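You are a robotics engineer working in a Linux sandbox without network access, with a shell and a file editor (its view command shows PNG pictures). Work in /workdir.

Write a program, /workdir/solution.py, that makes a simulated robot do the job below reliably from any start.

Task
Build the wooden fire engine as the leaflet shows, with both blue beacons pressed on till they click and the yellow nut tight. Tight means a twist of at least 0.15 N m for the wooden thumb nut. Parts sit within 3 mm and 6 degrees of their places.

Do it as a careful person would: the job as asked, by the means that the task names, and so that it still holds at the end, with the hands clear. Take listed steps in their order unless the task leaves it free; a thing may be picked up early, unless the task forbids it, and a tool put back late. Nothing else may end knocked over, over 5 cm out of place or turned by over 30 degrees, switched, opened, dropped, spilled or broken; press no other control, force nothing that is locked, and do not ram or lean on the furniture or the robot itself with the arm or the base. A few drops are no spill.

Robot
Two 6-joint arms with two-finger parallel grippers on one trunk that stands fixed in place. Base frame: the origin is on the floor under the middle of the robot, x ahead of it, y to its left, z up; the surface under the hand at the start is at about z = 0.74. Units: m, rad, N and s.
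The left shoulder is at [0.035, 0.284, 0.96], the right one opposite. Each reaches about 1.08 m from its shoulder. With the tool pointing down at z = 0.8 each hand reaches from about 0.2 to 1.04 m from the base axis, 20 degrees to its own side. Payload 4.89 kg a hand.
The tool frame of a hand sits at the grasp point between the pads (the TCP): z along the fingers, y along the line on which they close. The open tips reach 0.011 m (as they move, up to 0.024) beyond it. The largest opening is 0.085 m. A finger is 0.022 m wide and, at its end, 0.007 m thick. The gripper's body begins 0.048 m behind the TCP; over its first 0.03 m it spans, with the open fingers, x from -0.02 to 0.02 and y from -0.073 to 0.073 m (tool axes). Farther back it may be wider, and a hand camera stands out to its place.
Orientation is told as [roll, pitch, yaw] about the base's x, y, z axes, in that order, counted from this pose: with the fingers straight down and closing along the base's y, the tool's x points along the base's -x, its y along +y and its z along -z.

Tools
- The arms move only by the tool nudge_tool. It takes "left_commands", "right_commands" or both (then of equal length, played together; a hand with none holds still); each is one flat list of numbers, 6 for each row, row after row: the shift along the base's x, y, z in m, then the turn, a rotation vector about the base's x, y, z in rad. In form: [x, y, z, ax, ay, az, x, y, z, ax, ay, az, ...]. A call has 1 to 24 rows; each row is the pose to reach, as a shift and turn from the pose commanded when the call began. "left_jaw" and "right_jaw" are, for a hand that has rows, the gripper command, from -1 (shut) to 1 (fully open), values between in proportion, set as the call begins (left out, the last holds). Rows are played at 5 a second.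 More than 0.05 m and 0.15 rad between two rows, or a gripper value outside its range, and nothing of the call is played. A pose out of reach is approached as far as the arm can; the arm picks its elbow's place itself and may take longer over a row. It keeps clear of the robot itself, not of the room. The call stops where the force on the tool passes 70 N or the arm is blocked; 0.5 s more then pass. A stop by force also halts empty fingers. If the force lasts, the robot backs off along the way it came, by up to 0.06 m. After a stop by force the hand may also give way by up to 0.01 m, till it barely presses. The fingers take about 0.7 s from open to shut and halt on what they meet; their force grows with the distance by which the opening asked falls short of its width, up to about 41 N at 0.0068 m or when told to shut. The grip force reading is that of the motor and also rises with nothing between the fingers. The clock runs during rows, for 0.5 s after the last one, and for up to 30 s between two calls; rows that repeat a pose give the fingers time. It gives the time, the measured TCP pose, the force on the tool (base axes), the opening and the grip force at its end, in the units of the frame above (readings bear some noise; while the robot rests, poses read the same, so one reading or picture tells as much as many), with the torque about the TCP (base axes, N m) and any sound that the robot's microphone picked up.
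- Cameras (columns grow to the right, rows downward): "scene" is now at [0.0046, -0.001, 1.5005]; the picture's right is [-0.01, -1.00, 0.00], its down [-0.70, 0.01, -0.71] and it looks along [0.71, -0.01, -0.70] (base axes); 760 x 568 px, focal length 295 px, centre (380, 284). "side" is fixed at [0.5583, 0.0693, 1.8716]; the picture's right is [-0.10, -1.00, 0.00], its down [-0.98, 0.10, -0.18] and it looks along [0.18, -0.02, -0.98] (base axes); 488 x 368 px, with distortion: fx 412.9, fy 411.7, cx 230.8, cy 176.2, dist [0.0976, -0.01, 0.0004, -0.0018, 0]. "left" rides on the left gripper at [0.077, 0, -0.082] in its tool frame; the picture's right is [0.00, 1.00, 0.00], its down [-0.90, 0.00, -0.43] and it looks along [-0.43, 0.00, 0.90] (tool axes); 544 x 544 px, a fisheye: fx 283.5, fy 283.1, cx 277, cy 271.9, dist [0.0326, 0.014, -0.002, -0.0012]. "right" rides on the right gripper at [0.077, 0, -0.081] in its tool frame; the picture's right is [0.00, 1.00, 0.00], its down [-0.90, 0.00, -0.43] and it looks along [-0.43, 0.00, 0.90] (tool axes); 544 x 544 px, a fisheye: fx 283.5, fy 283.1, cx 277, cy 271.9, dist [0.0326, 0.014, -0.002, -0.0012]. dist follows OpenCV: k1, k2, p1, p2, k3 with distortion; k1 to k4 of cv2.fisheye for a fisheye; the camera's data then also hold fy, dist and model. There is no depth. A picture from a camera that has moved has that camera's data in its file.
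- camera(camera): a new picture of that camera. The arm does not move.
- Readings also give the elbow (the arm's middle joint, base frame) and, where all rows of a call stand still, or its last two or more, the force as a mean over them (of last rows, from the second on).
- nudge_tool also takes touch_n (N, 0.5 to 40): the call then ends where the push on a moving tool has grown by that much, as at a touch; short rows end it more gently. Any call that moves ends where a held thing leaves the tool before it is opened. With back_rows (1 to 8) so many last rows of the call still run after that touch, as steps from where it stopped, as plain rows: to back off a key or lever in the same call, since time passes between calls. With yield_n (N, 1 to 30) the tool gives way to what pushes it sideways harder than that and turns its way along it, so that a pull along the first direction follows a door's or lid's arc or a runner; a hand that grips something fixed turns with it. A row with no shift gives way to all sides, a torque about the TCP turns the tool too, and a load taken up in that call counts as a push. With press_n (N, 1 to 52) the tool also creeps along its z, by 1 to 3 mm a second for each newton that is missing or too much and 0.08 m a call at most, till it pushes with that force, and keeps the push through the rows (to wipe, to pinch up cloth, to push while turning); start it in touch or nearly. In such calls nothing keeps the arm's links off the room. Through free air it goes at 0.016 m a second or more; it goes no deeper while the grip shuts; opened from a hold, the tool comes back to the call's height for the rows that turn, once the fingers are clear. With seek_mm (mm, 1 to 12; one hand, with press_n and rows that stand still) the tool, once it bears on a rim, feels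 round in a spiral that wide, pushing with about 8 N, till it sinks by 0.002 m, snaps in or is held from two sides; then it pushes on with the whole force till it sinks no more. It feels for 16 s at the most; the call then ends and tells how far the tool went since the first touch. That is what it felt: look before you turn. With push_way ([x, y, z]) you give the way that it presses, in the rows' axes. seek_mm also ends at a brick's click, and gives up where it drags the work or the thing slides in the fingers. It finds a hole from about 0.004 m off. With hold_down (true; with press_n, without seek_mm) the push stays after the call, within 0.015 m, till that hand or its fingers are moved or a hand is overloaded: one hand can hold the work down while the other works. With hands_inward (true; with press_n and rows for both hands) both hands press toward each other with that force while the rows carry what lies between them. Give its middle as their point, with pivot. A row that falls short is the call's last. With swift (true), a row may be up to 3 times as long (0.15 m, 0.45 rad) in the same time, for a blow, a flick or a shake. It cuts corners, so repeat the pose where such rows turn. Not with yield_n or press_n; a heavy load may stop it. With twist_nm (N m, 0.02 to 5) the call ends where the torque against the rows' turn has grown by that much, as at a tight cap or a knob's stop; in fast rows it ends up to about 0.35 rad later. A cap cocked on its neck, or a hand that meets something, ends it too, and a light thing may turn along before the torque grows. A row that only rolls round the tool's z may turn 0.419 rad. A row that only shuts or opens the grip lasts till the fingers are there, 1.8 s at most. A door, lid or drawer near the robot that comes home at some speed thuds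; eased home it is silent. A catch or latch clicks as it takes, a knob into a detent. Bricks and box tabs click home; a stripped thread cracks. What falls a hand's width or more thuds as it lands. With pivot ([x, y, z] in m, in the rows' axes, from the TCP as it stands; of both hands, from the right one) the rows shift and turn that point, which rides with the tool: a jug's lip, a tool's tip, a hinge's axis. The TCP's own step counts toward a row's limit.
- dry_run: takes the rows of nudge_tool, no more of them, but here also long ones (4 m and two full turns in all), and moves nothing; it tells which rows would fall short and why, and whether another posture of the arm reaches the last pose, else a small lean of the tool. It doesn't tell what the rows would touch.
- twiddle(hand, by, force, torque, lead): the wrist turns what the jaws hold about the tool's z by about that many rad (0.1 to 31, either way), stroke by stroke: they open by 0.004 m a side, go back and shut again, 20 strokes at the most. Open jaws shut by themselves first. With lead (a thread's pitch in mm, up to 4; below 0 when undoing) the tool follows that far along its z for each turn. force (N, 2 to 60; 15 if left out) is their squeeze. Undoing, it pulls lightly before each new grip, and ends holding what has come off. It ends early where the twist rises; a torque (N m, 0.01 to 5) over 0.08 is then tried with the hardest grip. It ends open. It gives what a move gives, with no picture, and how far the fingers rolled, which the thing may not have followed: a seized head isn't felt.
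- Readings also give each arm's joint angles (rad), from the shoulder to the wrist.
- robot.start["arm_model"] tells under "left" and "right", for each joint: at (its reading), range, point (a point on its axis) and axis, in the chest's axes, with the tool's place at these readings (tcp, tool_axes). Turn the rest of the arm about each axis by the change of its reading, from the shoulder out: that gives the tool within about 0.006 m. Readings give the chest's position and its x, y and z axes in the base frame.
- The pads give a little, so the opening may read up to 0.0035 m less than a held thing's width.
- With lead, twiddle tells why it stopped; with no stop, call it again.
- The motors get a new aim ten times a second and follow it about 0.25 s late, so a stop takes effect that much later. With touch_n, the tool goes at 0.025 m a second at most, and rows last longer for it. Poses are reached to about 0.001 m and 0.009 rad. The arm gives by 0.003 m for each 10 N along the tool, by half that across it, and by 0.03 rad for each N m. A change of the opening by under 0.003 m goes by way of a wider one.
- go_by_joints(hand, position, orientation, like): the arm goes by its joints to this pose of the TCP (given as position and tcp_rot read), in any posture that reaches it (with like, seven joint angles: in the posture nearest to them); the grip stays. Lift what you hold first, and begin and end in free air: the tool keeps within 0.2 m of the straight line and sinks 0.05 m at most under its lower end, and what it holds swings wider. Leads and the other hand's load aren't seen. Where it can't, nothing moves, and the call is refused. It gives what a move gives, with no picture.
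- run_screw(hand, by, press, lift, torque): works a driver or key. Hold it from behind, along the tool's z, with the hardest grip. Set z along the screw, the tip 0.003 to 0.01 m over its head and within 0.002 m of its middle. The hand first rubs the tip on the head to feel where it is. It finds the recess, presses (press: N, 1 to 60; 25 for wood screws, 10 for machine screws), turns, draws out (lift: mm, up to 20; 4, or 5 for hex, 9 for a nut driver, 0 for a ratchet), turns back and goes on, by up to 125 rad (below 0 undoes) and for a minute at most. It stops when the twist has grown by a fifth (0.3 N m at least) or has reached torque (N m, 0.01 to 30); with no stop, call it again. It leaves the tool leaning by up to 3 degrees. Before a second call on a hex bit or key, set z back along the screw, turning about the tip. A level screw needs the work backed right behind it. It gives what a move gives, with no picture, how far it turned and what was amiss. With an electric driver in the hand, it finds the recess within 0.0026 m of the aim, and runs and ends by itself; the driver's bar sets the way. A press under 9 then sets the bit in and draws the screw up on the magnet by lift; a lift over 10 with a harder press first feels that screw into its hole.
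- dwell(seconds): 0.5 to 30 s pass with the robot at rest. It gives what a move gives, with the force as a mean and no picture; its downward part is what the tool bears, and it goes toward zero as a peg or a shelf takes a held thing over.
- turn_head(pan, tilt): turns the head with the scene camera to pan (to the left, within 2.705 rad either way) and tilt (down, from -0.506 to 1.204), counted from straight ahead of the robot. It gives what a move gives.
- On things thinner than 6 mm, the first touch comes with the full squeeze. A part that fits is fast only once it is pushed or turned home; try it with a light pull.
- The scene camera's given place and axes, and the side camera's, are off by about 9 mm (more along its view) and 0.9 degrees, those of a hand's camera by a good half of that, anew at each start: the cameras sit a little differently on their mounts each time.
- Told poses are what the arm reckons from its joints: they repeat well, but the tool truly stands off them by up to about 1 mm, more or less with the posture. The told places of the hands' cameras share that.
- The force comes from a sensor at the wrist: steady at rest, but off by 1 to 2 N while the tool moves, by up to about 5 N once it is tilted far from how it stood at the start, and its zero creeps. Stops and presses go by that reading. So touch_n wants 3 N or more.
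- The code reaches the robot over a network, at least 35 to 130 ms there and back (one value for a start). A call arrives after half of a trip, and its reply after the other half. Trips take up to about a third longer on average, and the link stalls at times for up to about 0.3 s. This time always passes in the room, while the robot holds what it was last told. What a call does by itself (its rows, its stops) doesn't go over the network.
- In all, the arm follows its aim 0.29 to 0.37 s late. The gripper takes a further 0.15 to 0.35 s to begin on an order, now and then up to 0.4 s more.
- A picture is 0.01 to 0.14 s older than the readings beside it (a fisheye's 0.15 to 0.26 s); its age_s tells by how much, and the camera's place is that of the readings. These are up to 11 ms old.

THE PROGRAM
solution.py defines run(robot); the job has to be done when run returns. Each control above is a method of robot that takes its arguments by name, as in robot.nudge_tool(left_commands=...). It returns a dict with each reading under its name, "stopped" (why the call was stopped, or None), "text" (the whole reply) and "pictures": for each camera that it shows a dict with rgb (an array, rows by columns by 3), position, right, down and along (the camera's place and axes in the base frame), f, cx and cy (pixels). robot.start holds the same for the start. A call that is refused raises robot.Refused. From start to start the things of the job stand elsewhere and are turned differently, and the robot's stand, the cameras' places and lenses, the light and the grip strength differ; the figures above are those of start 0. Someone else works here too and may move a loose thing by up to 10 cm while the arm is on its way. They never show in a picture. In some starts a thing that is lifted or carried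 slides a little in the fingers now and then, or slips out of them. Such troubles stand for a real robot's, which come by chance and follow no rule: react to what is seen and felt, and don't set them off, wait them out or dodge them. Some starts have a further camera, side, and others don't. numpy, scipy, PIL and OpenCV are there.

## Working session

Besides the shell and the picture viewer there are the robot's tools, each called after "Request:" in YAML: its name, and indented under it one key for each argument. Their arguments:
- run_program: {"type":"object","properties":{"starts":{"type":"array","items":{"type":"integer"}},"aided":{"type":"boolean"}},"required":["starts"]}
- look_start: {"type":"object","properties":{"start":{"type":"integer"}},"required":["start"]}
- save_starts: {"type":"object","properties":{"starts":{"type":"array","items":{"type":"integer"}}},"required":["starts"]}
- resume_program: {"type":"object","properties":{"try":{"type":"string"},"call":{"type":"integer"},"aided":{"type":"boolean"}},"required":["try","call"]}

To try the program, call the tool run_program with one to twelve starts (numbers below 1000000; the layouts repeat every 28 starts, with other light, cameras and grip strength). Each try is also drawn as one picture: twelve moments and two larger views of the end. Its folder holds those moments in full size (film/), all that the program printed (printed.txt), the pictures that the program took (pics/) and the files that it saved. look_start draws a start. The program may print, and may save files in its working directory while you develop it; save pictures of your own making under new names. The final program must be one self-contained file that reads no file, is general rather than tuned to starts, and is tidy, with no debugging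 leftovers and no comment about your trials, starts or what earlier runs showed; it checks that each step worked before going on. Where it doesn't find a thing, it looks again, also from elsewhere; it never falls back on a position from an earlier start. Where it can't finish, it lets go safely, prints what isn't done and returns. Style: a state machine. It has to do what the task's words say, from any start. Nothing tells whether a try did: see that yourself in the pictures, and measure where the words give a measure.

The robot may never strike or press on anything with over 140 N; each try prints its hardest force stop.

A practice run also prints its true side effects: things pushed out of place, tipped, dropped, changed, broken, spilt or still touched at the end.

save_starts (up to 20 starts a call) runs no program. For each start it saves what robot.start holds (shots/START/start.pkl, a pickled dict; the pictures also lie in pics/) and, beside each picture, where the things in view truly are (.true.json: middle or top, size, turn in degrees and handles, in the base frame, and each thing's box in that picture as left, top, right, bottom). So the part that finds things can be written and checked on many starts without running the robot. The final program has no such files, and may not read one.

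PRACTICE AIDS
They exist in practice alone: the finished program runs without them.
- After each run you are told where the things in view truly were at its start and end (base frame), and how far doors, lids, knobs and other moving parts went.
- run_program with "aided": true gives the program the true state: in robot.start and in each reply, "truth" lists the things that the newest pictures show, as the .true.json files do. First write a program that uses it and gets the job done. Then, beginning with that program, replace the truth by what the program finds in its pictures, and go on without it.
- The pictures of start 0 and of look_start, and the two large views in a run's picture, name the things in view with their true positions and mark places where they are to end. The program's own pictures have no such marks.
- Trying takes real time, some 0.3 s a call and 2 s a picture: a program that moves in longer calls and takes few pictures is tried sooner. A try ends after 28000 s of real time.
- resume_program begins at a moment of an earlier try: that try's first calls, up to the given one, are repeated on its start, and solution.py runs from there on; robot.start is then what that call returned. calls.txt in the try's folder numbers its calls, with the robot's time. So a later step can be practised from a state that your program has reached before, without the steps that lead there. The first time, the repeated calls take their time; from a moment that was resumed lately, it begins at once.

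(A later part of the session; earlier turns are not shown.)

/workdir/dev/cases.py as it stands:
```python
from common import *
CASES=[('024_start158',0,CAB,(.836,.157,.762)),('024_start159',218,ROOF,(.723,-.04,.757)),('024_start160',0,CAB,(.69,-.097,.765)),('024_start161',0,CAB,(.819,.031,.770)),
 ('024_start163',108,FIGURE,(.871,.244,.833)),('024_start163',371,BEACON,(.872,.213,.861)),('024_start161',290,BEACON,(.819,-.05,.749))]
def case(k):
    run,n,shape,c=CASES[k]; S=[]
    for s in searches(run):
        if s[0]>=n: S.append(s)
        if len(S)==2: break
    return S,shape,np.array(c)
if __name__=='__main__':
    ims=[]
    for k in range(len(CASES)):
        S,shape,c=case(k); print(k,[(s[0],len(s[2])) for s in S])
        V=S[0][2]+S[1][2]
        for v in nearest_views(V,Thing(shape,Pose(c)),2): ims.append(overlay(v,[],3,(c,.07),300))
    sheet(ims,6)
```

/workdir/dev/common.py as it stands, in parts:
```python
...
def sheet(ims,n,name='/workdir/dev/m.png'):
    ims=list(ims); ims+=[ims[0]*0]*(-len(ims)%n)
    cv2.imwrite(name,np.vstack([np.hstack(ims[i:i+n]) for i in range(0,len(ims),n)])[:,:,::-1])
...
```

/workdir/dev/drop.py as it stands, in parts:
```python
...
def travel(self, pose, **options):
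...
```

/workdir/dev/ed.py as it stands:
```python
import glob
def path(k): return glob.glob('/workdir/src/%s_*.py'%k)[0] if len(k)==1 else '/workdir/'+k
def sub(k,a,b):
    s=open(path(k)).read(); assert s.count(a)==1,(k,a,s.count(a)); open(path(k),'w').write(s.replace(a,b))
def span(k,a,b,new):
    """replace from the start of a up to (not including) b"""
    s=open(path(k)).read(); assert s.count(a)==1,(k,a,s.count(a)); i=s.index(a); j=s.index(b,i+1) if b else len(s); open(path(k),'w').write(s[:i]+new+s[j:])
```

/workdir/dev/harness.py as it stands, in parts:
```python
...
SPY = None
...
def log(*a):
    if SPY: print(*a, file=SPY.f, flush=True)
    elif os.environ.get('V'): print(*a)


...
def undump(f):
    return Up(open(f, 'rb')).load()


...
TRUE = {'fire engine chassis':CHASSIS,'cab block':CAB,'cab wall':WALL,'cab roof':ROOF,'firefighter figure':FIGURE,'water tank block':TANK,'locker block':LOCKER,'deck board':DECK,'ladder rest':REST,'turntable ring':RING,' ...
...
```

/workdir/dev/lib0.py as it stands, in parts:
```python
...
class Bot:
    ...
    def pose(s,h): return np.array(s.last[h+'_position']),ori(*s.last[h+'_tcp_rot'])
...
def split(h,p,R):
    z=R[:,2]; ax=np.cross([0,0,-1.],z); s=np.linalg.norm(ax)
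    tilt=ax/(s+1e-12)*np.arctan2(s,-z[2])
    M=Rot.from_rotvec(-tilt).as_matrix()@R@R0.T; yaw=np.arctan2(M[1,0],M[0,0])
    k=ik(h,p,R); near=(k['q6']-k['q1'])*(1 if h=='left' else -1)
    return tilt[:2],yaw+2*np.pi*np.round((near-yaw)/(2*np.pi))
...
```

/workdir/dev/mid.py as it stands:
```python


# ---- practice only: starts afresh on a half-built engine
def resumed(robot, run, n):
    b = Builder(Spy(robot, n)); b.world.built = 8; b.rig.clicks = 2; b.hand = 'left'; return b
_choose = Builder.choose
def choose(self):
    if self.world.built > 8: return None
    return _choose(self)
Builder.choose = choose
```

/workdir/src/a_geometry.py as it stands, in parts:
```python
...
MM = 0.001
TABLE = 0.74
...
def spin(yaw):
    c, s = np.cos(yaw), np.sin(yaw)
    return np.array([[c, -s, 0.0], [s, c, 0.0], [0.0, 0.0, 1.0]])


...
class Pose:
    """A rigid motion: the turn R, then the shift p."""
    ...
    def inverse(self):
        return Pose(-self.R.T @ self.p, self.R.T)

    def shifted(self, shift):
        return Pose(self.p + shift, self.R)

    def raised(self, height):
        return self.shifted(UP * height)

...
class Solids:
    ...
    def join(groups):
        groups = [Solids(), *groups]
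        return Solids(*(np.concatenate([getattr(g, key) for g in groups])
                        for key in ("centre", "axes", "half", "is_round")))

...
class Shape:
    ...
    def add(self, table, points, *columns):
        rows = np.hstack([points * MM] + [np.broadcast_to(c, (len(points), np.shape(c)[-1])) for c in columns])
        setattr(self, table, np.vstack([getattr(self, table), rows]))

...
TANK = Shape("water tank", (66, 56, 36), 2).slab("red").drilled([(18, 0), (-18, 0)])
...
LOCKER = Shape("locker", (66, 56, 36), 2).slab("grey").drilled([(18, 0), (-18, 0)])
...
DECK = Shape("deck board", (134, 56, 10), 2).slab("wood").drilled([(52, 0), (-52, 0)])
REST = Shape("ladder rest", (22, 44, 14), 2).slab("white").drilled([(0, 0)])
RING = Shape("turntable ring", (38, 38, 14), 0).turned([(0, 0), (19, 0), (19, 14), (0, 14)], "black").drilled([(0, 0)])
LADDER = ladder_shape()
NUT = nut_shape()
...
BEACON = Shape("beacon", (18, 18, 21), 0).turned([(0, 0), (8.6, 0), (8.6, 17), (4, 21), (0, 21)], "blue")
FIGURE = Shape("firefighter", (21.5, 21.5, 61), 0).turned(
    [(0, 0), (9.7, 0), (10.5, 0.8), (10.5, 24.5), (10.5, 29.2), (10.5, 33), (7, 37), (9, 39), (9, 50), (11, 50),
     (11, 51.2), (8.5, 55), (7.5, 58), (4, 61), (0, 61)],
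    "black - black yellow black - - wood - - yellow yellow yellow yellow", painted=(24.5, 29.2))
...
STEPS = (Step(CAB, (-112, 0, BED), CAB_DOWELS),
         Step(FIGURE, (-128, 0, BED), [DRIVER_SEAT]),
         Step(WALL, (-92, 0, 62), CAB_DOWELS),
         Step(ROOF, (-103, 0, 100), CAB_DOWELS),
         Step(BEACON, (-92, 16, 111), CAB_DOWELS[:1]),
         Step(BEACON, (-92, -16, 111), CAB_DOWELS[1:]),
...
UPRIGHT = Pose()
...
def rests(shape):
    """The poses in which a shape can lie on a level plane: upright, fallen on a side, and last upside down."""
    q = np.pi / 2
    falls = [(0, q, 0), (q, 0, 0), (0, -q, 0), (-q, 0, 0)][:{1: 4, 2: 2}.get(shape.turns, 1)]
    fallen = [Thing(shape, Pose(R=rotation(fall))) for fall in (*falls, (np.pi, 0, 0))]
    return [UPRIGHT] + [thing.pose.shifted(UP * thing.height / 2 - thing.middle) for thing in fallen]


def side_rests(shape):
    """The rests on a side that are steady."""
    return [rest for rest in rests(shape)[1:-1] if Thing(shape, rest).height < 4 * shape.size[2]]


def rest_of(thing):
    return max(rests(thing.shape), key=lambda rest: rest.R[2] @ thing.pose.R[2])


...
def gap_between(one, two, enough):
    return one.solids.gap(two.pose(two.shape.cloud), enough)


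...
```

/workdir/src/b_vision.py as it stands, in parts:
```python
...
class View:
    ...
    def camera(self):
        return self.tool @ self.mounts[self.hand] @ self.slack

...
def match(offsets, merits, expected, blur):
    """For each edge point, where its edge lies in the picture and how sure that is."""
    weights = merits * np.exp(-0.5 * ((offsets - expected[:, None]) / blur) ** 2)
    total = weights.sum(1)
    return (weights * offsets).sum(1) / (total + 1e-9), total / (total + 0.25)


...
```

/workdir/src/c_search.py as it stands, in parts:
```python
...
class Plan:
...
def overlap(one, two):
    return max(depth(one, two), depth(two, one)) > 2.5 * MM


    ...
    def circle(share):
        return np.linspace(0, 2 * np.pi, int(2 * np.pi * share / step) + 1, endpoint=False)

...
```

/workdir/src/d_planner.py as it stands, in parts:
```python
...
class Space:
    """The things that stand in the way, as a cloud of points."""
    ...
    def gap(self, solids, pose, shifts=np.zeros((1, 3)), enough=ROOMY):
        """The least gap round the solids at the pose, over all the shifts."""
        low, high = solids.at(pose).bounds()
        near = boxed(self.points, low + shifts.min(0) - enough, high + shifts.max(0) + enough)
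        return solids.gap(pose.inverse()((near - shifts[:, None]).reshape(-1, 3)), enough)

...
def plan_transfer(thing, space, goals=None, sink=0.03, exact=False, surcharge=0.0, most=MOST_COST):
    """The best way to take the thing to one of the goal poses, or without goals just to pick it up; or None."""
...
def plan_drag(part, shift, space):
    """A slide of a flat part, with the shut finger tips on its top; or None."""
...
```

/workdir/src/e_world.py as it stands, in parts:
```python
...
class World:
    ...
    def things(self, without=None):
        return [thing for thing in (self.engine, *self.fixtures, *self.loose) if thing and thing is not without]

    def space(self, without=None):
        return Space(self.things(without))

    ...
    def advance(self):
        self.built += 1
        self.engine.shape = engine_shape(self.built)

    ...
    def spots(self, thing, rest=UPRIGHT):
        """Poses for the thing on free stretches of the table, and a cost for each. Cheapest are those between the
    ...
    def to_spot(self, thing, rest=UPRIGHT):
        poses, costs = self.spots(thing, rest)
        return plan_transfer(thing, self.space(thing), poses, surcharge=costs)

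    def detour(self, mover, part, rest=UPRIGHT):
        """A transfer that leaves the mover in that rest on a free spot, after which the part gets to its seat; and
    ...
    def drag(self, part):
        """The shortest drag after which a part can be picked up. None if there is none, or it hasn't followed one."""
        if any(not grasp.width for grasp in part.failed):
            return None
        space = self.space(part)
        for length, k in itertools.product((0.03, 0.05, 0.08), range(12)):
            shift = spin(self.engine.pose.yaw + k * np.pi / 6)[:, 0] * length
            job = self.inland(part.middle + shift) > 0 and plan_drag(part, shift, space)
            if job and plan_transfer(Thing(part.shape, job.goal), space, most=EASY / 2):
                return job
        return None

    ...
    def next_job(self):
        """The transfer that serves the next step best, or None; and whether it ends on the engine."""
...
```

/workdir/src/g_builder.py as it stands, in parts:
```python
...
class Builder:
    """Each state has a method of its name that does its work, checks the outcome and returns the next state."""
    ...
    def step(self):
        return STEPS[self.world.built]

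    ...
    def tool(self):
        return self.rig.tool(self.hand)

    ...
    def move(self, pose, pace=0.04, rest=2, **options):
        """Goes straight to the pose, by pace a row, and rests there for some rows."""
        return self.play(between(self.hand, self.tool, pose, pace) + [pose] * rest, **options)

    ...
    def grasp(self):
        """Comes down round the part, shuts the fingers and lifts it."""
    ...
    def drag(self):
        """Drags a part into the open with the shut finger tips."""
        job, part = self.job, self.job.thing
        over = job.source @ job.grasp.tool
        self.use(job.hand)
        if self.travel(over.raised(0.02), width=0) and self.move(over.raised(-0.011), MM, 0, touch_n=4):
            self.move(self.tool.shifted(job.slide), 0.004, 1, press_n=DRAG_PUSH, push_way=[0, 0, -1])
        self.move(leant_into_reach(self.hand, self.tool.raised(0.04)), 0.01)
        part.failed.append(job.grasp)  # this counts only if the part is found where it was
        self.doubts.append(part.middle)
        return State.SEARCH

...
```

```bash
cd /workdir; ./lg 038_start233 9 | awk '/^JOB/{p=1} p' | grep -vE 'track (ladder|fire|beacon|hose|nut|turn|water|locker|cab wall|cab roof)|camera' | cut -c1-190 | head -82
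```

```text
JOB deck board left spot cost 0.0 lean/cant [-0. -0.] tool [4.32 7.32 37.4 ] twist 0 open 0.000 slide [-43.22 25.13 0. ] goal [0.77 0.11 0.74]
SETBACK the deck board has to be moved on the table first
== DRAG step 9
#380 883.5 r rows19 [0.5005 -0.4997 1.0801] [0.007 0.003 0.003] M [0.96 0.6 0.49] w 0.0717 0.1 
#381 889.6 l rows22 {'left_jaw': -1.0} [0.8012 0.088 0.9172] [0.005 -0.004 2.618] F [-0.6 1.5 0.1] w 0.0 31.8 
#382 892.3 l rows9 {'left_jaw': -1.0} [0.8016 0.0879 0.7975] [0.0 0.005 2.616] M [-0.02 0.4 -0.55] w 0.0 32.0 
#383 897.4 l rows22 {'touch_n': 4} [0.8019 0.0886 0.7752] [0.0 0.005 2.616] F [-0.3 1.0 0.2] w 0.0 32.0 
#384 899.4 l rows10 {'touch_n': 4} [0.8007 0.0872 0.7738] [0.0 0.003 2.616] F [-0.7 0.6 0.9] w 0.0 31.9 TOUCH7
#385 902.9 l rows14 {'press_n': 5.0 'push_way': [0 0 -1]} [0.7583 0.1116 0.7738] [0.0 0.007 2.616] F [2.1 -1.8 4.6] w 0.0 31.5 
#386 905.0 l rows7 [0.7571 0.1122 0.8108] [0.0 0.003 2.616] M [-0.68 0.97 -0.76] w 0.0 31.7 
== SEARCH step 9
#387 910.2 l rows22 [0.7989 0.1151 0.9204] [-0.004 -0.101 0.251] F [-1.4 0.8 0.1] w 0.0 32.3 
#388 915.3 l rows22 [0.8434 0.1177 0.9308] [0.002 -0.196 -2.354] F [1.0 1.6 -0.4] w 0.0 31.9 
#389 916.5 l rows2 [0.8431 0.1184 0.9296] [-0.002 -0.2 -2.36] F [0.2 1.0 -0.3] w 0.0 32.1 
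#391 920.7 l rows17 [0.7735 0.1196 0.9299] [0.0 -0.204 -0.785] M [-0.32 0.52 -0.06] w 0.0 31.5 
#393 924.9 l rows17 [0.7734 0.0481 0.9296] [0.0 -0.194 0.787] M [-1.02 0.59 -0.24] w 0.0 32.4 
#395 929.5 l rows19 [0.7767 0.048 0.9295] [-0.243 0.049 2.375] M [-1.05 0.16 -0.72] w 0.0 32.0 
 track deck board [0.03 -0.05] [1.95 1.52 0.34 -0.17 -0.04 45.77]
 track engine after 8 steps [0.83 0.78] [0.32 -0.27 0.03 -0.61 -1.4 -1.08]
 track engine after 8 steps [0.82 0.77] [-0.07 0.02 0.08 0.12 -0. -0.34]
 on seat deck board [0.02 -0.26 -0.24 2.6 -1.96 11.82] [0.36 0.07]
missing [] [('engine after 8 steps' array([865.57 73.3  740.16]) -90 0) ('leaflet' array([1049.3 69.  740. ]) 2 0) ('carton' array([1188.3 550.  740. ]) -2 0) ('ladder' array([953.52 -24.78 
== CHOOSE step 9
JOB deck board left spot cost 2.9 lean/cant [45. 0.] tool [-1.89 0. 24.11] twist 12 open 0.071 slide [0. 0. 0.] goal [0.84 0.36 0.74]
SETBACK the deck board has to be moved on the table first
== APPROACH step 9
#397 944.6 l rows21 {'left_jaw': 0.672} [0.7672 0.1092 0.7981] [0.003 0.786 1.832] M [-1.28 1.81 0.39] w 0.0711 0.1 
 track deck board [0.88 0.83] [-0.38 0.21 0.19 -0.01 -0.01 0.83]
== GRASP step 9
#399 946.0 l rows3 [0.7675 0.1092 0.7893] [0.003 0.786 1.831] M [-1.15 1.91 1.01] w 0.0711 0.0 
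#400 949.0 l rows11 {'touch_n': 4} [0.7672 0.109 0.7639] [0.003 0.786 1.831] M [-1.02 1.83 0.73] w 0.0711 0.1 
#401 950.7 l rows5 [0.7672 0.109 0.7639] [-0.009 0.787 1.813] M [-1.23 1.92 0.54] w 0.0711 0.1 
#402 953.0 l rows5 {'left_jaw': -1.0} [0.7673 0.1094 0.7651] [-0.011 0.782 1.814] M [-1.72 1.67 2.01] w 0.0579 40.6 
#403 955.1 l rows7 [0.7671 0.1094 0.788] [0.002 0.782 1.831] M [-1.5 2.15 -0.49] w 0.0579 40.1 
 weight 1.0
== SET_DOWN step 9
#404 958.8 l rows22 [0.756 0.2811 0.8171] [0.005 0.791 2.196] F [-2.3 1.4 0.2] w 0.0 21.9 stopped in row 15 (left hand): the held thing left the tool; the commanded 
== RECOVER step 9
#405 960.7 l rows6 {'left_jaw': 0.672} [0.7557 0.2798 0.8475] [0.003 0.791 2.191] M [-1.98 1.28 -0.3] w 0.0711 0.1 
SETBACK the deck board slipped out of the fingers
== SEARCH step 9
#406 966.0 l rows22 [0.7717 0.2952 0.9286] [0.005 0.352 0.181] F [0.8 0.8 0.1] w 0.0711 0.1 
#407 971.1 l rows22 [0.7894 0.3146 0.9296] [0.0 -0.15 -2.145] F [0.3 1.2 -0.4] w 0.0711 0.1 
#408 972.9 l rows5 [0.7919 0.3168 0.9292] [-0.002 -0.204 -2.356] M [0.23 0.78 -0.4] w 0.0711 0.0 
#410 977.1 l rows17 [0.7208 0.3158 0.9302] [0.001 -0.202 -0.782] M [-0.67 0.88 -0.85] w 0.0711 0.1 
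#412 981.3 l rows17 [0.7206 0.2454 0.9302] [0.0 -0.195 0.784] M [-0.62 0.59 -0.37] w 0.0711 0.2 
#414 985.5 l rows17 [0.7903 0.2464 0.9297] [0.0 -0.202 2.356] M [0.14 0.73 -0.23] w 0.0711 0.1 
 track engine after 8 steps [0.87 0.82] [0.03 -0.63 -0.16 -0.42 0.6 3.49]
 track engine after 8 steps [0.83 0.78] [0.01 -0.11 0.19 -0.74 0.05 -1.41]
 on seat deck board [0.95 0.67 -2.28 4.06 3.48 -5.37] [0.19 0.05]
missing [] [('engine after 8 steps' array([865.61 72.56 740.19]) -90 0) ('leaflet' array([1049.3 69.  740. ]) 2 0) ('carton' array([1188.3 550.  740. ]) -2 0) ('ladder' array([953.52 -24.78 
== CHOOSE step 9
JOB deck board left seat cost 0.0 lean/cant [10.01 0. ] tool [-1.16 0. 23.8 ] twist 0 open 0.072 slide [0. 0. 0.] goal [0.87 0.07 0.81]
== APPROACH step 9
#416 992.1 l rows17 {'left_jaw': 0.694} [0.7317 0.1877 0.7992] [0.0 0.171 1.862] M [-0.22 0.95 -0.53] w 0.0723 0.1 
 track deck board [0.88 0.83] [0.04 0.52 0.36 0.36 0.03 -2.46]
== GRASP step 9
#418 993.5 l rows3 [0.7317 0.1877 0.789] [0.0 0.18 1.864] M [-0.56 0.93 -0.26] w 0.0723 0.2 
#419 996.4 l rows11 {'touch_n': 4} [0.7322 0.1875 0.7641] [0.0 0.171 1.862] M [-0.12 0.86 -0.68] w 0.0723 0.1 
#420 998.1 l rows5 [0.7322 0.1875 0.7642] [0.0 0.171 1.862] M [-0.15 0.8 -0.62] w 0.0723 0.0 
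#421 1000.3 l rows5 {'left_jaw': -1.0} [0.7323 0.1875 0.7643] [0.0 0.171 1.868] M [-0.32 1.1 -0.31] w 0.0561 42.6 
#422 1002.4 l rows7 [0.7323 0.1878 0.788] [0.002 0.179 1.868] M [-0.33 0.98 -1.23] w 0.0561 41.4 
 weight 0.6
== CARRY step 9
#423 1007.2 l rows20 [0.9145 0.1279 0.928] [0.002 0.169 1.571] M [-0.55 1.16 -0.58] w 0.0561 41.8 
== ALIGN step 9
 in hand [0.85 0.82 0.82 0.82 0.34 0.15 0.13 0.11 0.34 0.7 0.69 0.67 0.68 0.69 0.69 0.26] [0.23 0.32 0.03 -0.01 -0.91 0.11]
 track engine after 8 steps [0.83 0.78] [-0.58 0.84 -0.34 0.22 0.13 -0.61]
 guides [0.01 -0.12 -0. -0.02 -0.12 -0. ] z -0.1 [96] 0.75
#425 1012.9 l rows8 {'touch_n': 6} [0.8658 0.0686 0.888] [0.002 0.169 1.562] M [0.29 0.89 -0.4] w 0.0561 41.5 
 in hand [0.86 0.83 0.83 0.83 0.83 0.14 0.12 0.1 0.42 0.7 0.69 0.58 0.69 0.69 0.69 0.26] [-0.02 0.01 -0.01 0. -0.79 0.01]
 guides [0.01 -0.12 -0. -0.02 -0.12 -0. ] z -0.1 [96 0] 0.75
#427 1014.4 l rows3 [0.8655 0.0686 0.8858] [0.0 0.178 1.571] M [-0.31 1.37 -0.73] w 0.0561 41.4 
 entry error [-0.12 0.34 0.33 5.29 0.01 -2.82]
== LOWER step 9
#428 1016.1 l rows5 [0.8655 0.0686 0.8857] [0.0 0.178 1.571] M [-0.27 1.24 -0.93] w 0.0561 41.4 
#429 1017.9 l rows5 [0.8658 0.0688 0.8852] [0.0 0.178 1.571] M [-0.15 1.25 -0.9] w 0.0561 41.8 
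 h 48.9 [0.14 0.05 -0.02] -0.03
#430 1019.6 l rows5 [0.866 0.0687 0.8841] [0.0 0.178 1.571] M [0.15 1.16 -0.77] w 0.0561 41.1 
 h 47.8 [0.13 -0.08 0.04] -0.01
#431 1021.3 l rows5 [0.8659 0.0686 0.8831] [0.0 0.178 1.571] M [0.26 1.17 -0.96] w 0.0561 41.1 
 h 46.8 [0.07 -0.03 -0.17] -0.05
```

```bash
cd /workdir/dev && python - <<'E'
from ed import *
sub('g','''self.travel(over.raised(0.02), width=0) and self.move(over.raised(-0.011)''','''self.travel(over.raised(0.01), width=0) and self.move(over.raised(-0.011)''')
E
ls -t *.py | head -30 | tr '\n' ' '; grep -l next_job *.py; cat drop.py; sed -n 60,100p common.py
```

```text
mid.py stop1.py harness.py x.py mem.py stop.py hand2.py survey.py common.py refind.py t.py drop.py zone.py strayplan.py updown.py faces2.py faces.py stray.py cases.py plan.py x1.py tr.py hand.py x2.py ov.py ed.py show.py det.py resid.py cal.py mem.py
plan.py
strayplan.py


# ---- practice only: lets go of the load at random moments, to exercise the recovery
_travel = Builder.travel
DROPS = Counter(); RNG = np.random.default_rng()
def travel(self, pose, **options):
    if self.held and self.resume in (State.CARRY,) and DROPS[self.world.built] < 1 and RNG.random() < P_DROP[self.world.built >= 6]:
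        way = route(self.hand, self.tool, pose, self.body, self.world.space(self.load), True)
        if way and len(way) > 5:
            DROPS[self.world.built] += 1
            k = int(RNG.integers(1, len(way) + 1))
            self.rig.play(self.hand, way[:k])
            at = (self.tool @ self.held).p
            self.rig.play(self.hand, (way[k:] + way[-1:] * 3)[:3], width=self.job.grasp.width + 0.004)
            self.rig.play(self.hand, [self.tool] * 8, width=0)
            T = SPY.camera(camera='scene').get('truth') or []
            c = sorted([x for x in T if TRUE.get(x['name']) is self.load.shape], key=lambda x: np.linalg.norm(x['centre'] - at))
            E = self.world.engine.pose.inverse()
            print('DROP', self.load.shape.name, (E(at) * 1000).astype(int), '->', [((E(np.array(x['centre'])) * 1000).astype(int).tolist(), x['tilt']) for x in c], '#%d' % SPY.n)
            raise PartLost
    return _travel(self, pose, **options)
Builder.travel = travel
P_DROP = 0.08, 0.55
    """(call, builder, views) for each SEARCH state of a run"""
    import re,json
    from PIL import Image
    d='/workdir/runs/'+run; n=0; last={}; cur=None
    calls=re.findall(r'#(\d+) camera',open(d+'/log.txt').read())
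    files=sorted((f for f in glob.glob(d+'/pics/*.png') if '/000_' not in f),key=lambda f:int(f.split('/')[-1].split('_')[0]))
    F=dict(zip(map(int,calls),files[-len(calls):]))
    for l in open(d+'/log.txt'):
        if l.startswith('=='):
            if cur and cur[2]: yield cur
            cur=(n,undump(d+'/at/%d.pkl'%n),[]) if state in l and os.path.exists(d+'/at/%d.pkl'%n) else None
        m=re.match(r'#(\d+) camera (\w+)',l)
        if m:
            n=int(m[1]); h=m[2]
            if cur and h in HANDS:
                p=json.load(open(F[n][:-3]+'json')); p['rgb']=np.array(Image.open(F[n]).convert('RGB'))
                cur[2].append(View(p,h,*last[h],cur[1].rig.mounts))
            continue
        m=re.match(r'#(\d+) [\d.]+ ([lr]) rows\d+ (?:\{.*?\})? ?(\[.*?\]) (\[.*?\]).* w ([-\d.]+)',l)
        if m:
            n=int(m[1]); last['left' if m[2]=='l' else 'right']=(Pose(eval(m[3]),Rotation.from_euler('xyz',eval(m[4])).as_matrix()@DOWN),float(m[5]))
```

```bash
cd /workdir/dev && cat strayplan.py zone.py | head -70; ls ../runs | grep 025; grep -E "press_n|touch_n" ../runs/025*/log.txt | sed -E 's/ T \[[^]]*\]//' | cut -c1-220 | head -12; cat ../runs/025*/printed.txt | cut -c1-250 | head
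```

```text
from cases import *
for k in map(int,sys.argv[1:]):
    S,shape,c=case(k)
    n,b,V=S[0]; t0=time.time(); w=b.world
    w.update(V,b.doubts[-1][:2]+[[-.22],[.22]],None)
    print('case',k,[s.name for s in w.missing()],[(t.shape.name,(t.middle-c)*1000,round(np.degrees(t.pose.tilt)),t.propped) for t in w.loose if t.shape is shape],'%.0fs'%(time.time()-t0))
    dump(b,'/workdir/dev/case%d.pkl'%k)
    b.job,b.seating=w.next_job(); os.environ['V']='1'
    if b.job: report_job(b)
    del os.environ['V']; print('%.0fs'%(time.time()-t0),flush=True)
from common import *
rng=np.random.default_rng(0)
for run,built,fallen in eval(sys.argv[1]):
    b=undump(sorted(glob.glob('/workdir/runs/%s/at/*.pkl'%run),key=lambda f:int(f.split('/')[-1][:-4]))[1]); w=b.world
    w.built=built; w.engine.shape=engine_shape(built); w.loose=[]; shape=STEPS[built].shape
    print(run,shape.name,w.engine.pose.p,[f.pose.p for f in w.fixtures]); sp=w.space()
    for dx in (.22,.19,.16,.13,.1,.08,.065,.05,.04,-.04,-.05,-.065):
        row=''
        for dy in np.arange(.32,-.33,-.04):
            t=Thing(shape,Pose(w.engine.pose.p+(dx,dy,0),spin(rng.uniform(0,7)))@rests(shape)[fallen])
            if sp.gap(shape.solids,t.pose)<0 or (t.middle[0]>w.fixtures[0].pose.p[0] and abs(t.middle[1]-w.fixtures[0].pose.p[1])<.21): row+=' ';continue
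            j=plan_transfer(t,sp); row+='#' if not j else '.' if j.cost<3 else str(min(int(j.cost),9))
        print('%5.2f'%dx,row,flush=True)
025_start161
#345 818.7 l rows24 {'touch_n': 3} [0.8212, -0.054, 0.8686] [-0.015, -0.416, 0.009] F [-1.3, -0.4, 2.4] w 0.0 25.7 stopped in row 3 (left hand): the force on the tool changed by as much as w {'stops so far': '1, the hard
#353 843.5 l rows23 {'touch_n': 3} [0.7644, 0.2307, 0.7775] [-0.002, 0.002, -0.002] F [-1.1, -0.4, 1.3] w 0.0 26.0 stopped in row 23 (left hand): the force on the tool changed by as much as  {'stops so far': '1, the hard
#361 867.4 l rows23 {'touch_n': 3} [0.7529, 0.2296, 0.7795] [0.003, -0.599, -0.007] F [-1.4, 0.0, 1.5] w 0.0 25.7 stopped in row 23 (left hand): the force on the tool changed by as much as  {'stops so far': '1, the harde
#370 893.9 r rows23 {'touch_n': 3} [0.8536, -0.3832, 0.7775] [0.4, -0.002, 0.005] F [-0.2, 1.5, 2.6] w 0.0 26.0 stopped in row 23 (right hand): the force on the tool changed by as much as {'stops so far': '1, the hardest
#378 917.0 r rows23 {'touch_n': 3} [0.724, -0.245, 0.792] [0.002, -0.304, 0.007] F [0.6, 0.0, 1.9] w 0.0 25.8 stopped in row 23 (right hand): the force on the tool changed by as much as {'stops so far': '1, the hardest a
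#386 939.2 r rows23 {'touch_n': 3} [0.6506, -0.324, 0.8019] [0.0, -0.3, 0.0] F [0.9, 0.5, 1.7] w 0.0 22.1 stopped in row 23 (right hand): the force on the tool changed by as much as {'stops so far': '1, the hardest at 81
#394 961.3 r rows23 {'touch_n': 3} [0.6772, -0.5131, 0.7761] [-0.005, -0.298, 0.003] F [0.7, 0.4, 1.5] w 0.0 25.6 stopped in row 23 (right hand): the force on the tool changed by as much as {'stops so far': '1, the harde
beacon 0 0.35 z 84.1 [819. -49. 749.] (array([817., -51., 749.]), -38.0, 99) 351
ladder rest 0 0 z -1.0 [764. 231. 747.] (array([758., 230., 747.]), -22.0, 0) 359
ladder rest 0 0.6 z -1.0 [758. 230. 747.] (array([752., 230., 747.]), -22.0, 0) 367
turntable ring 0.4 0 z -1.9 [ 853. -380.  747.] (array([ 848., -381.,  747.]), -24.0, 0) 376
hose reel 0 0.3 z -0.5 [ 721. -245.  753.] (array([ 719., -246.,  753.]), 114.0, 0) 384
locker 0 0.3 z -0.6 [ 647. -323.  758.] (array([ 647., -324.,  758.]), -97.0, 0) 392
deck board 0 0.3 z -0.5 [ 673. -513.  745.] (array([ 674., -513.,  745.]), 56.0, 0) 400
VERDICT mm,tilt,yaw [429.2   0.   87. ] unseen 0 cpu 2
```

```bash
cd /workdir && tail -32 runs/025_start161/solution.py | cut -c1-200; sed -n '/^#394/,/^#400/p' runs/025_start161/log.txt | sed -E 's/ T \[[^]]*\]//' | cut -c1-150
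```

```text
        if SPY.truth: verdict(SPY.camera(camera='scene')['truth'])
    finally: print(' '.join(BRIEF), 'cpu %.0f' % time.process_time())


RESUME = None
RESUME = ('024_start161', 342)

def experiment(self):
    w = self.world
    def true_of(t):
        T = SPY.camera(camera='scene')['truth']
        x = min([x for x in T if TRUE.get(x['name']) is t.shape], key=lambda x: np.linalg.norm(x['centre'] - t.middle), default=None)
        return x and (np.round(np.array(x['centre']) * 1000), x['yaw'], x['tilt'])
    for shape, cant, lean, extra in ((BEACON, 0, 0.35, 0), (REST, 0, 0, 0), (REST, 0, 0.6, 0), (RING, 0.4, 0, 0), (REEL, 0, .3, 0), (LOCKER, 0, .3, 0), (DECK, 0, .3, 0)):
        t = [t for t in w.loose if t.shape is shape][0]
        self.use('left' if t.pose.p[1] > -0.1 else 'right')
        R = tool_axes(cant, -lean, 0)
        low = gripper_solids(0).at(Pose(R=R)).surface(0.002); low = low[low[:, 2] < low[:, 2].min() + 0.0005].mean(0)
        pose = Pose(t.middle + UP * t.height / 2 - low, R)
        self.travel(pose.raised(0.03), width=0)
        a = (t.middle * 1000).round()
        self.move(pose.raised(-0.004), 0.0015, 0, touch_n=3)
        self.play([self.tool] * 3)
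        z = self.tool.p[2] - pose.p[2]
        self.move(self.tool.shifted([-0.015, 0, 0]), 0.002, 3)
        self.move(self.tool.shifted([-0.015, 0, 0]), 0.002, 3)
        self.move(self.tool.raised(0.03), 0.005)
        self.park()
        b = true_of(t)
        print(shape.name, cant, lean, 'z %.1f' % (z * 1000), a, b, SPY.n)
        if b: t.pose = t.pose.shifted((b[0] / 1000 - t.middle) * (1, 1, 0))
Builder.run = experiment
#394 961.3 r rows23 {'touch_n': 3} [0.6772, -0.5131, 0.7761] [-0.005, -0.298, 0.003] F [0.7, 0.4, 1.5] w 0.0 25.6 stopped in row 23 (right hand): the 
#395 962.5 r rows3  [0.6772, -0.5131, 0.7761] [-0.007, -0.299, 0.004] M [0.76, 0.09, 1.27] w 0.0 26.2  {'stops so far': '1, the hardest at 81 N'}
#396 965.4 r rows11  [0.6624, -0.5135, 0.7761] [-0.007, -0.299, 0.004] M [1.26, 0.07, 0.78] w 0.0 26.4  {'stops so far': '1, the hardest at 81 N'}
#397 968.2 r rows11  [0.6472, -0.5133, 0.7765] [-0.007, -0.299, 0.004] M [1.41, 0.32, 0.78] w 0.0 26.1  {'stops so far': '1, the hardest at 81 N'}
#398 970.7 r rows9  [0.6471, -0.5132, 0.8065] [-0.007, -0.299, 0.004] M [0.7, 0.16, 0.36] w 0.0 25.4  {'stops so far': '1, the hardest at 81 N'}
#399 974.0 r rows13  [0.4997, -0.5003, 1.0798] [0.0, -0.003, -0.003] M [-0.43, 0.03, 0.04] w 0.0 25.9  {'stops so far': '1, the hardest at 81 N'}
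#400 camera scene
```

```bash
cd /workdir && cat > dev/x.py <<'E'

def experiment(self):
    global DRAG_PUSH
    w = self.world
    def true_of(t):
        T = SPY.camera(camera=self.hand)['truth']
        x = min([x for x in T if TRUE.get(x['name']) is t.shape], key=lambda x: np.linalg.norm(x['centre'] - t.middle), default=None)
        return x and (np.round(np.array(x['centre']) * 1000), x['yaw'], x['tilt'])
    for shape, DRAG_PUSH in ((REST, 5.), (RING, 5.), (NUT, 8.), (LADDER, 5.), (LOCKER, 5.), (TANK, 8.), (DECK, 5.)):
        t = [t for t in w.loose if t.shape is shape][0]
        self.job = next(filter(None, (plan_drag(t, spin(k)[:, 0] * .03, w.space(t)) for k in range(7))), None)
        if not self.job: print(shape.name, 'no plan'); continue
        a = ((t.middle + self.job.slide) * 1000).round(), round(np.degrees(t.pose.yaw))
        self.drag()
        self.move(self.tool.raised(.05))
        b = true_of(t)
        print(shape.name, DRAG_PUSH, a, b, SPY.n)
        if b: t.pose = t.pose.shifted((b[0] / 1000 - t.middle) * (1, 1, 0))
Builder.run = experiment
E
./mk 024_start161 342 dev/x.py
```

```text
(no output)
```

Request:
resume_program:
  try: "024_start161"
  call: 342
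  aided: true

```text
start 161: the program ran to its end; ended at 935 s after 50 calls; force stops 0; side effects: none; picture: runs/039_start161/film.png
truly, at the start (base frame, m): fire engine chassis middle [0.865, -0.119, 0.808], turned -90.0 degrees; cab block middle [0.646, 0.163, 0.753], turned 33.0 degrees; cab wall middle [0.927, 0.303, 0.759], turned -140.0 degrees; cab roof middle [0.889, 0.128, 0.745], turned -82.0 degrees; firefighter figure middle [0.857, 0.225, 0.77], turned 145.0 degrees; firefighter figure middle [0.886, -0.527, 0.77], turned 8.0 degrees; water tank block middle [0.766, -0.143, 0.758], turned 177.0 degrees; locker block middle [0.647, -0.324, 0.758], turned -97.0 degrees; deck board middle [0.674, -0.513, 0.745], turned 56.0 degrees; ladder rest middle [0.765, 0.23, 0.747], turned -22.0 degrees; turntable ring middle [0.853, -0.38, 0.747], turned -24.0 degrees; toy ladder middle [0.642, -0.049, 0.746], turned -102.0 degrees; hose reel middle [0.722, -0.245, 0.753], turned 114.0 degrees; blue beacon middle [0.928, 0.036, 0.75], turned 145.0 degrees; blue beacon middle [0.809, 0.086, 0.75], turned -163.0 degrees; wooden thumb nut middle [0.958, -0.165, 0.748], turned 77.0 degrees
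truly, at the end (base frame, m): fire engine chassis middle [0.865, -0.123, 0.808], turned -90.0 degrees; cab block middle [0.865, -0.015, 0.789], turned -90.0 degrees; cab wall middle [0.865, -0.036, 0.821], turned 89.0 degrees; cab roof middle [0.865, -0.024, 0.845], turned -90.0 degrees; firefighter figure middle [0.865, 0.0, 0.806], turned 145.0 degrees; firefighter figure middle [0.886, -0.527, 0.77], turned 8.0 degrees; water tank block middle [0.789, -0.143, 0.758], turned 177.0 degrees; locker block middle [0.665, -0.324, 0.758], turned -97.0 degrees; deck board middle [0.695, -0.515, 0.745], turned 59.0 degrees; ladder rest middle [0.777, 0.23, 0.747], turned -22.0 degrees; turntable ring middle [0.867, -0.381, 0.747], turned -24.0 degrees; toy ladder middle [0.661, -0.05, 0.746], turned -104.0 degrees; hose reel middle [0.722, -0.245, 0.753], turned 114.0 degrees; blue beacon middle [0.881, -0.036, 0.862], turned 160.0 degrees; blue beacon middle [0.819, -0.05, 0.749], turned -32.0 degrees; wooden thumb nut middle [0.972, -0.164, 0.748], turned 76.0 degrees
ladder rest 5.0 (array([794., 231., 747.]), 158) (array([777., 230., 747.]), -22.0, 0) 349
turntable ring 5.0 (array([ 883., -380.,  747.]), 0) (array([ 867., -381.,  747.]), -24.0, 0) 356
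nut 8.0 (array([ 989., -165.,  748.]), 18) (array([ 972., -164.,  748.]), 76.0, 0) 363
ladder 5.0 (array([671., -49., 746.]), 78) (array([661., -50., 746.]), -104.0, 0) 372
locker 5.0 (array([ 677., -323.,  758.]), 83) (array([ 665., -324.,  758.]), -97.0, 0) 379
water tank 8.0 (array([ 796., -143.,  758.]), 177) (array([ 789., -143.,  758.]), 177.0, 0) 385
deck board 5.0 (array([ 703., -513.,  745.]), 56) (array([ 695., -515.,  745.]), 59.0, 0) 391
VERDICT mm,tilt,yaw [425.2   0.   87. ] unseen 0 cpu 2
```

```bash
cd /workdir/dev && python - <<'E'
from ed import *
sub('e','(0.03, 0.05, 0.08), range(12)','(0.05, 0.08), range(12)')
E
cat > dead.py <<'E'
from common import *
import re
seed,N=int(sys.argv[1]),int(sys.argv[2]); t00=time.time()
S=[]
for d in sorted(glob.glob('/workdir/runs/033_*')):
    n=0; seen=set()
    for l in open(d+'/log.txt'):
        if l[0]=='#': n=int(l[1:].split()[0])
        m=re.match(r'== CHOOSE step (\d+)',l)
        if m and int(m[1])<16 and m[1] not in seen: seen.add(m[1]); S.append(d+'/at/%d.pkl'%n)
def case(c):
    rng=np.random.default_rng(c)
    b=undump(S[rng.integers(len(S))]); w=b.world; step=STEPS[w.built]
    part=[t for t in w.loose if t.shape is step.shape][0]; sp=w.space(part); a=part.pose.p; e=w.engine.pose(step.seat.p)
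    R=[UPRIGHT]*2+side_rests(part.shape)+([rests(part.shape)[-1]] if part.shape in (NUT,TANK,LOCKER) else [])
    rest=R[rng.integers(len(R))] if part.shape not in (FIGURE,BEACON) or rng.random()<.2 else rests(part.shape)[1]
    while 1:
        p=e+(a-e)*rng.random()**2+rng.normal(0,.035,3); p[2]=TABLE
        yaw=rng.uniform(0,7) if rng.random()<.5 else w.engine.pose.yaw+rng.normal(0,.1)
        part.pose=Pose(p,spin(yaw))@rest
        q=w.engine.pose.inverse()(part.middle)
        if sp.gap(part.shape.solids,part.pose)>0 and not any(overlap(part,t) for t in w.things(part)) and (abs(q[1])>.03 or abs(q[0])>.16): return b,part,q
if __name__=='__main__':
  for c in range(seed,seed+N):
    b,part,q=case(c); w=b.world; t0=time.time(); out=[]; ok=False; r=rests(part.shape).index(rest_of(part))
    for k in range(9):
        job,seating=w.next_job()
        if not job: break
        kind='seat' if seating else 'tow' if job.thing is w.engine else 'drag' if not job.grasp.width else 'self' if job.thing is part else job.thing.shape.name.split()[-1]
        out.append(kind+'%.0f'%job.cost)
        if seating:
            if job.thing is part: ok=True; break
            w.loose.remove(job.thing); w.advance()
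            while STEPS[w.built].shape is not part.shape: w.loose.remove([t for t in w.loose if t.shape is STEPS[w.built].shape][0]); w.advance()
        else: job.thing.pose=job.goal
    if not ok or len(out)>3 or time.time()-t0>40: print(c,'ok' if ok else 'DEAD',w.built+1,part.shape.name,'rest',r,(q*1000).astype(int)[:2],' '.join(out),'%.0fs'%(time.time()-t0),flush=True)
    if time.time()-t00>480: break
  print('cases',c-seed+1)
E
export OMP_NUM_THREADS=1; (timeout 570 python dead.py 0 500 > d0.txt 2>&1 & timeout 570 python dead.py 1000 500 > d1.txt 2>&1; wait); cat d0.txt d1.txt
```

```text
3 ok 15 firefighter rest 1 [-130  174] seat1 self0 self0 seat0 18s
5 ok 11 turntable ring rest 1 [ 140 -160] self4 seat0 45s
10 DEAD 12 ladder rest 2 [122 -95] tow0 tow0 tow0 tow0 tow0 tow0 tow0 tow0 tow0 78s
12 ok 15 firefighter rest 1 [-50 -69] seat1 self0 self0 seat0 14s
13 ok 15 firefighter rest 1 [-60  69] tow0 self1 self0 seat0 30s
28 ok 10 ladder rest rest 2 [-230  -32] self5 seat0 44s
40 ok 10 ladder rest rest 1 [-214  -56] self0 self4 seat0 50s
cases 41
1000 ok 1 cab block rest 2 [-221   70] self0 self2 seat1 41s
1001 ok 1 cab block rest 2 [-133   73] self4 self2 seat1 42s
1028 ok 13 nut rest 2 [-185   78] drag0 self2 self3 seat0 82s
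1031 ok 15 firefighter rest 1 [10 64] tow0 self0 self0 seat0 38s
1036 DEAD 12 ladder rest 0 [ 28 -30]  4s
1040 ok 1 cab block rest 3 [-154 -118] self1 self1 seat1 47s
1041 ok 13 nut rest 2 [-86  61] tow0 tow0 drag0 drag0 drag0 self1 self3 seat0 92s
cases 42
```

```bash
cd /workdir/dev && cat > x.py <<'E'
from dead import *
ims=[]
for c in map(int,sys.argv[3:]):
    b,part,q=case(c); w=b.world
    j=plan_transfer(part,w.space(part)); j2=plan_transfer(part,Space([w.engine,*w.fixtures]))
    print(c,part.pose.p,'pick',j and j.cost,'bare',j2 and j2.cost,[(t.shape.name,round(gap_between(part,t,.2)*1000)) for t in w.things(part) if gap_between(part,t,.2)<.15])
    for r in [UPRIGHT]+side_rests(part.shape):
        j=w.to_spot(part,r); print('  rest',rests(part.shape).index(r),len(w.spots(part,r)[0]),j and j.cost, w.detour(part,part,r)[0])
    im=np.full((450,700,3),255,np.uint8)
    f=lambda p:(int(350-p[1]*600),int(450-(p[0]-.5)*600))
    cv2.polylines(im,[np.array([f(p[0]*MM) for p in w.table])],True,(0,200,0))
    for t in w.things():
        for p in t.pose(t.shape.cloud): cv2.circle(im,f(p),1,(255,0,0) if t is part else (0,0,0),-1)
    ims.append(im)
sheet(ims,2)
E
OMP_NUM_THREADS=1 python x.py 0 0 10 1041 1036
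```

```text
10 [ 0.77 -0.05  0.76] pick 0.001323616120199343 bare 0.001323616120199343 [('engine after 11 steps', 2)]
  rest 0 40 None inf
  rest 2 40 0.01185838634639741 inf
1041 [0.9  0.11 0.76] pick None bare None [('engine after 12 steps', 3), ('leaflet', 138), ('firefighter', 24)]
  rest 0 60 None inf
  rest 1 60 None inf
1036 [ 0.83 -0.15  0.74] pick None bare None [('engine after 11 steps', 2)]
  rest 0 40 None inf
  rest 2 40 None inf
```

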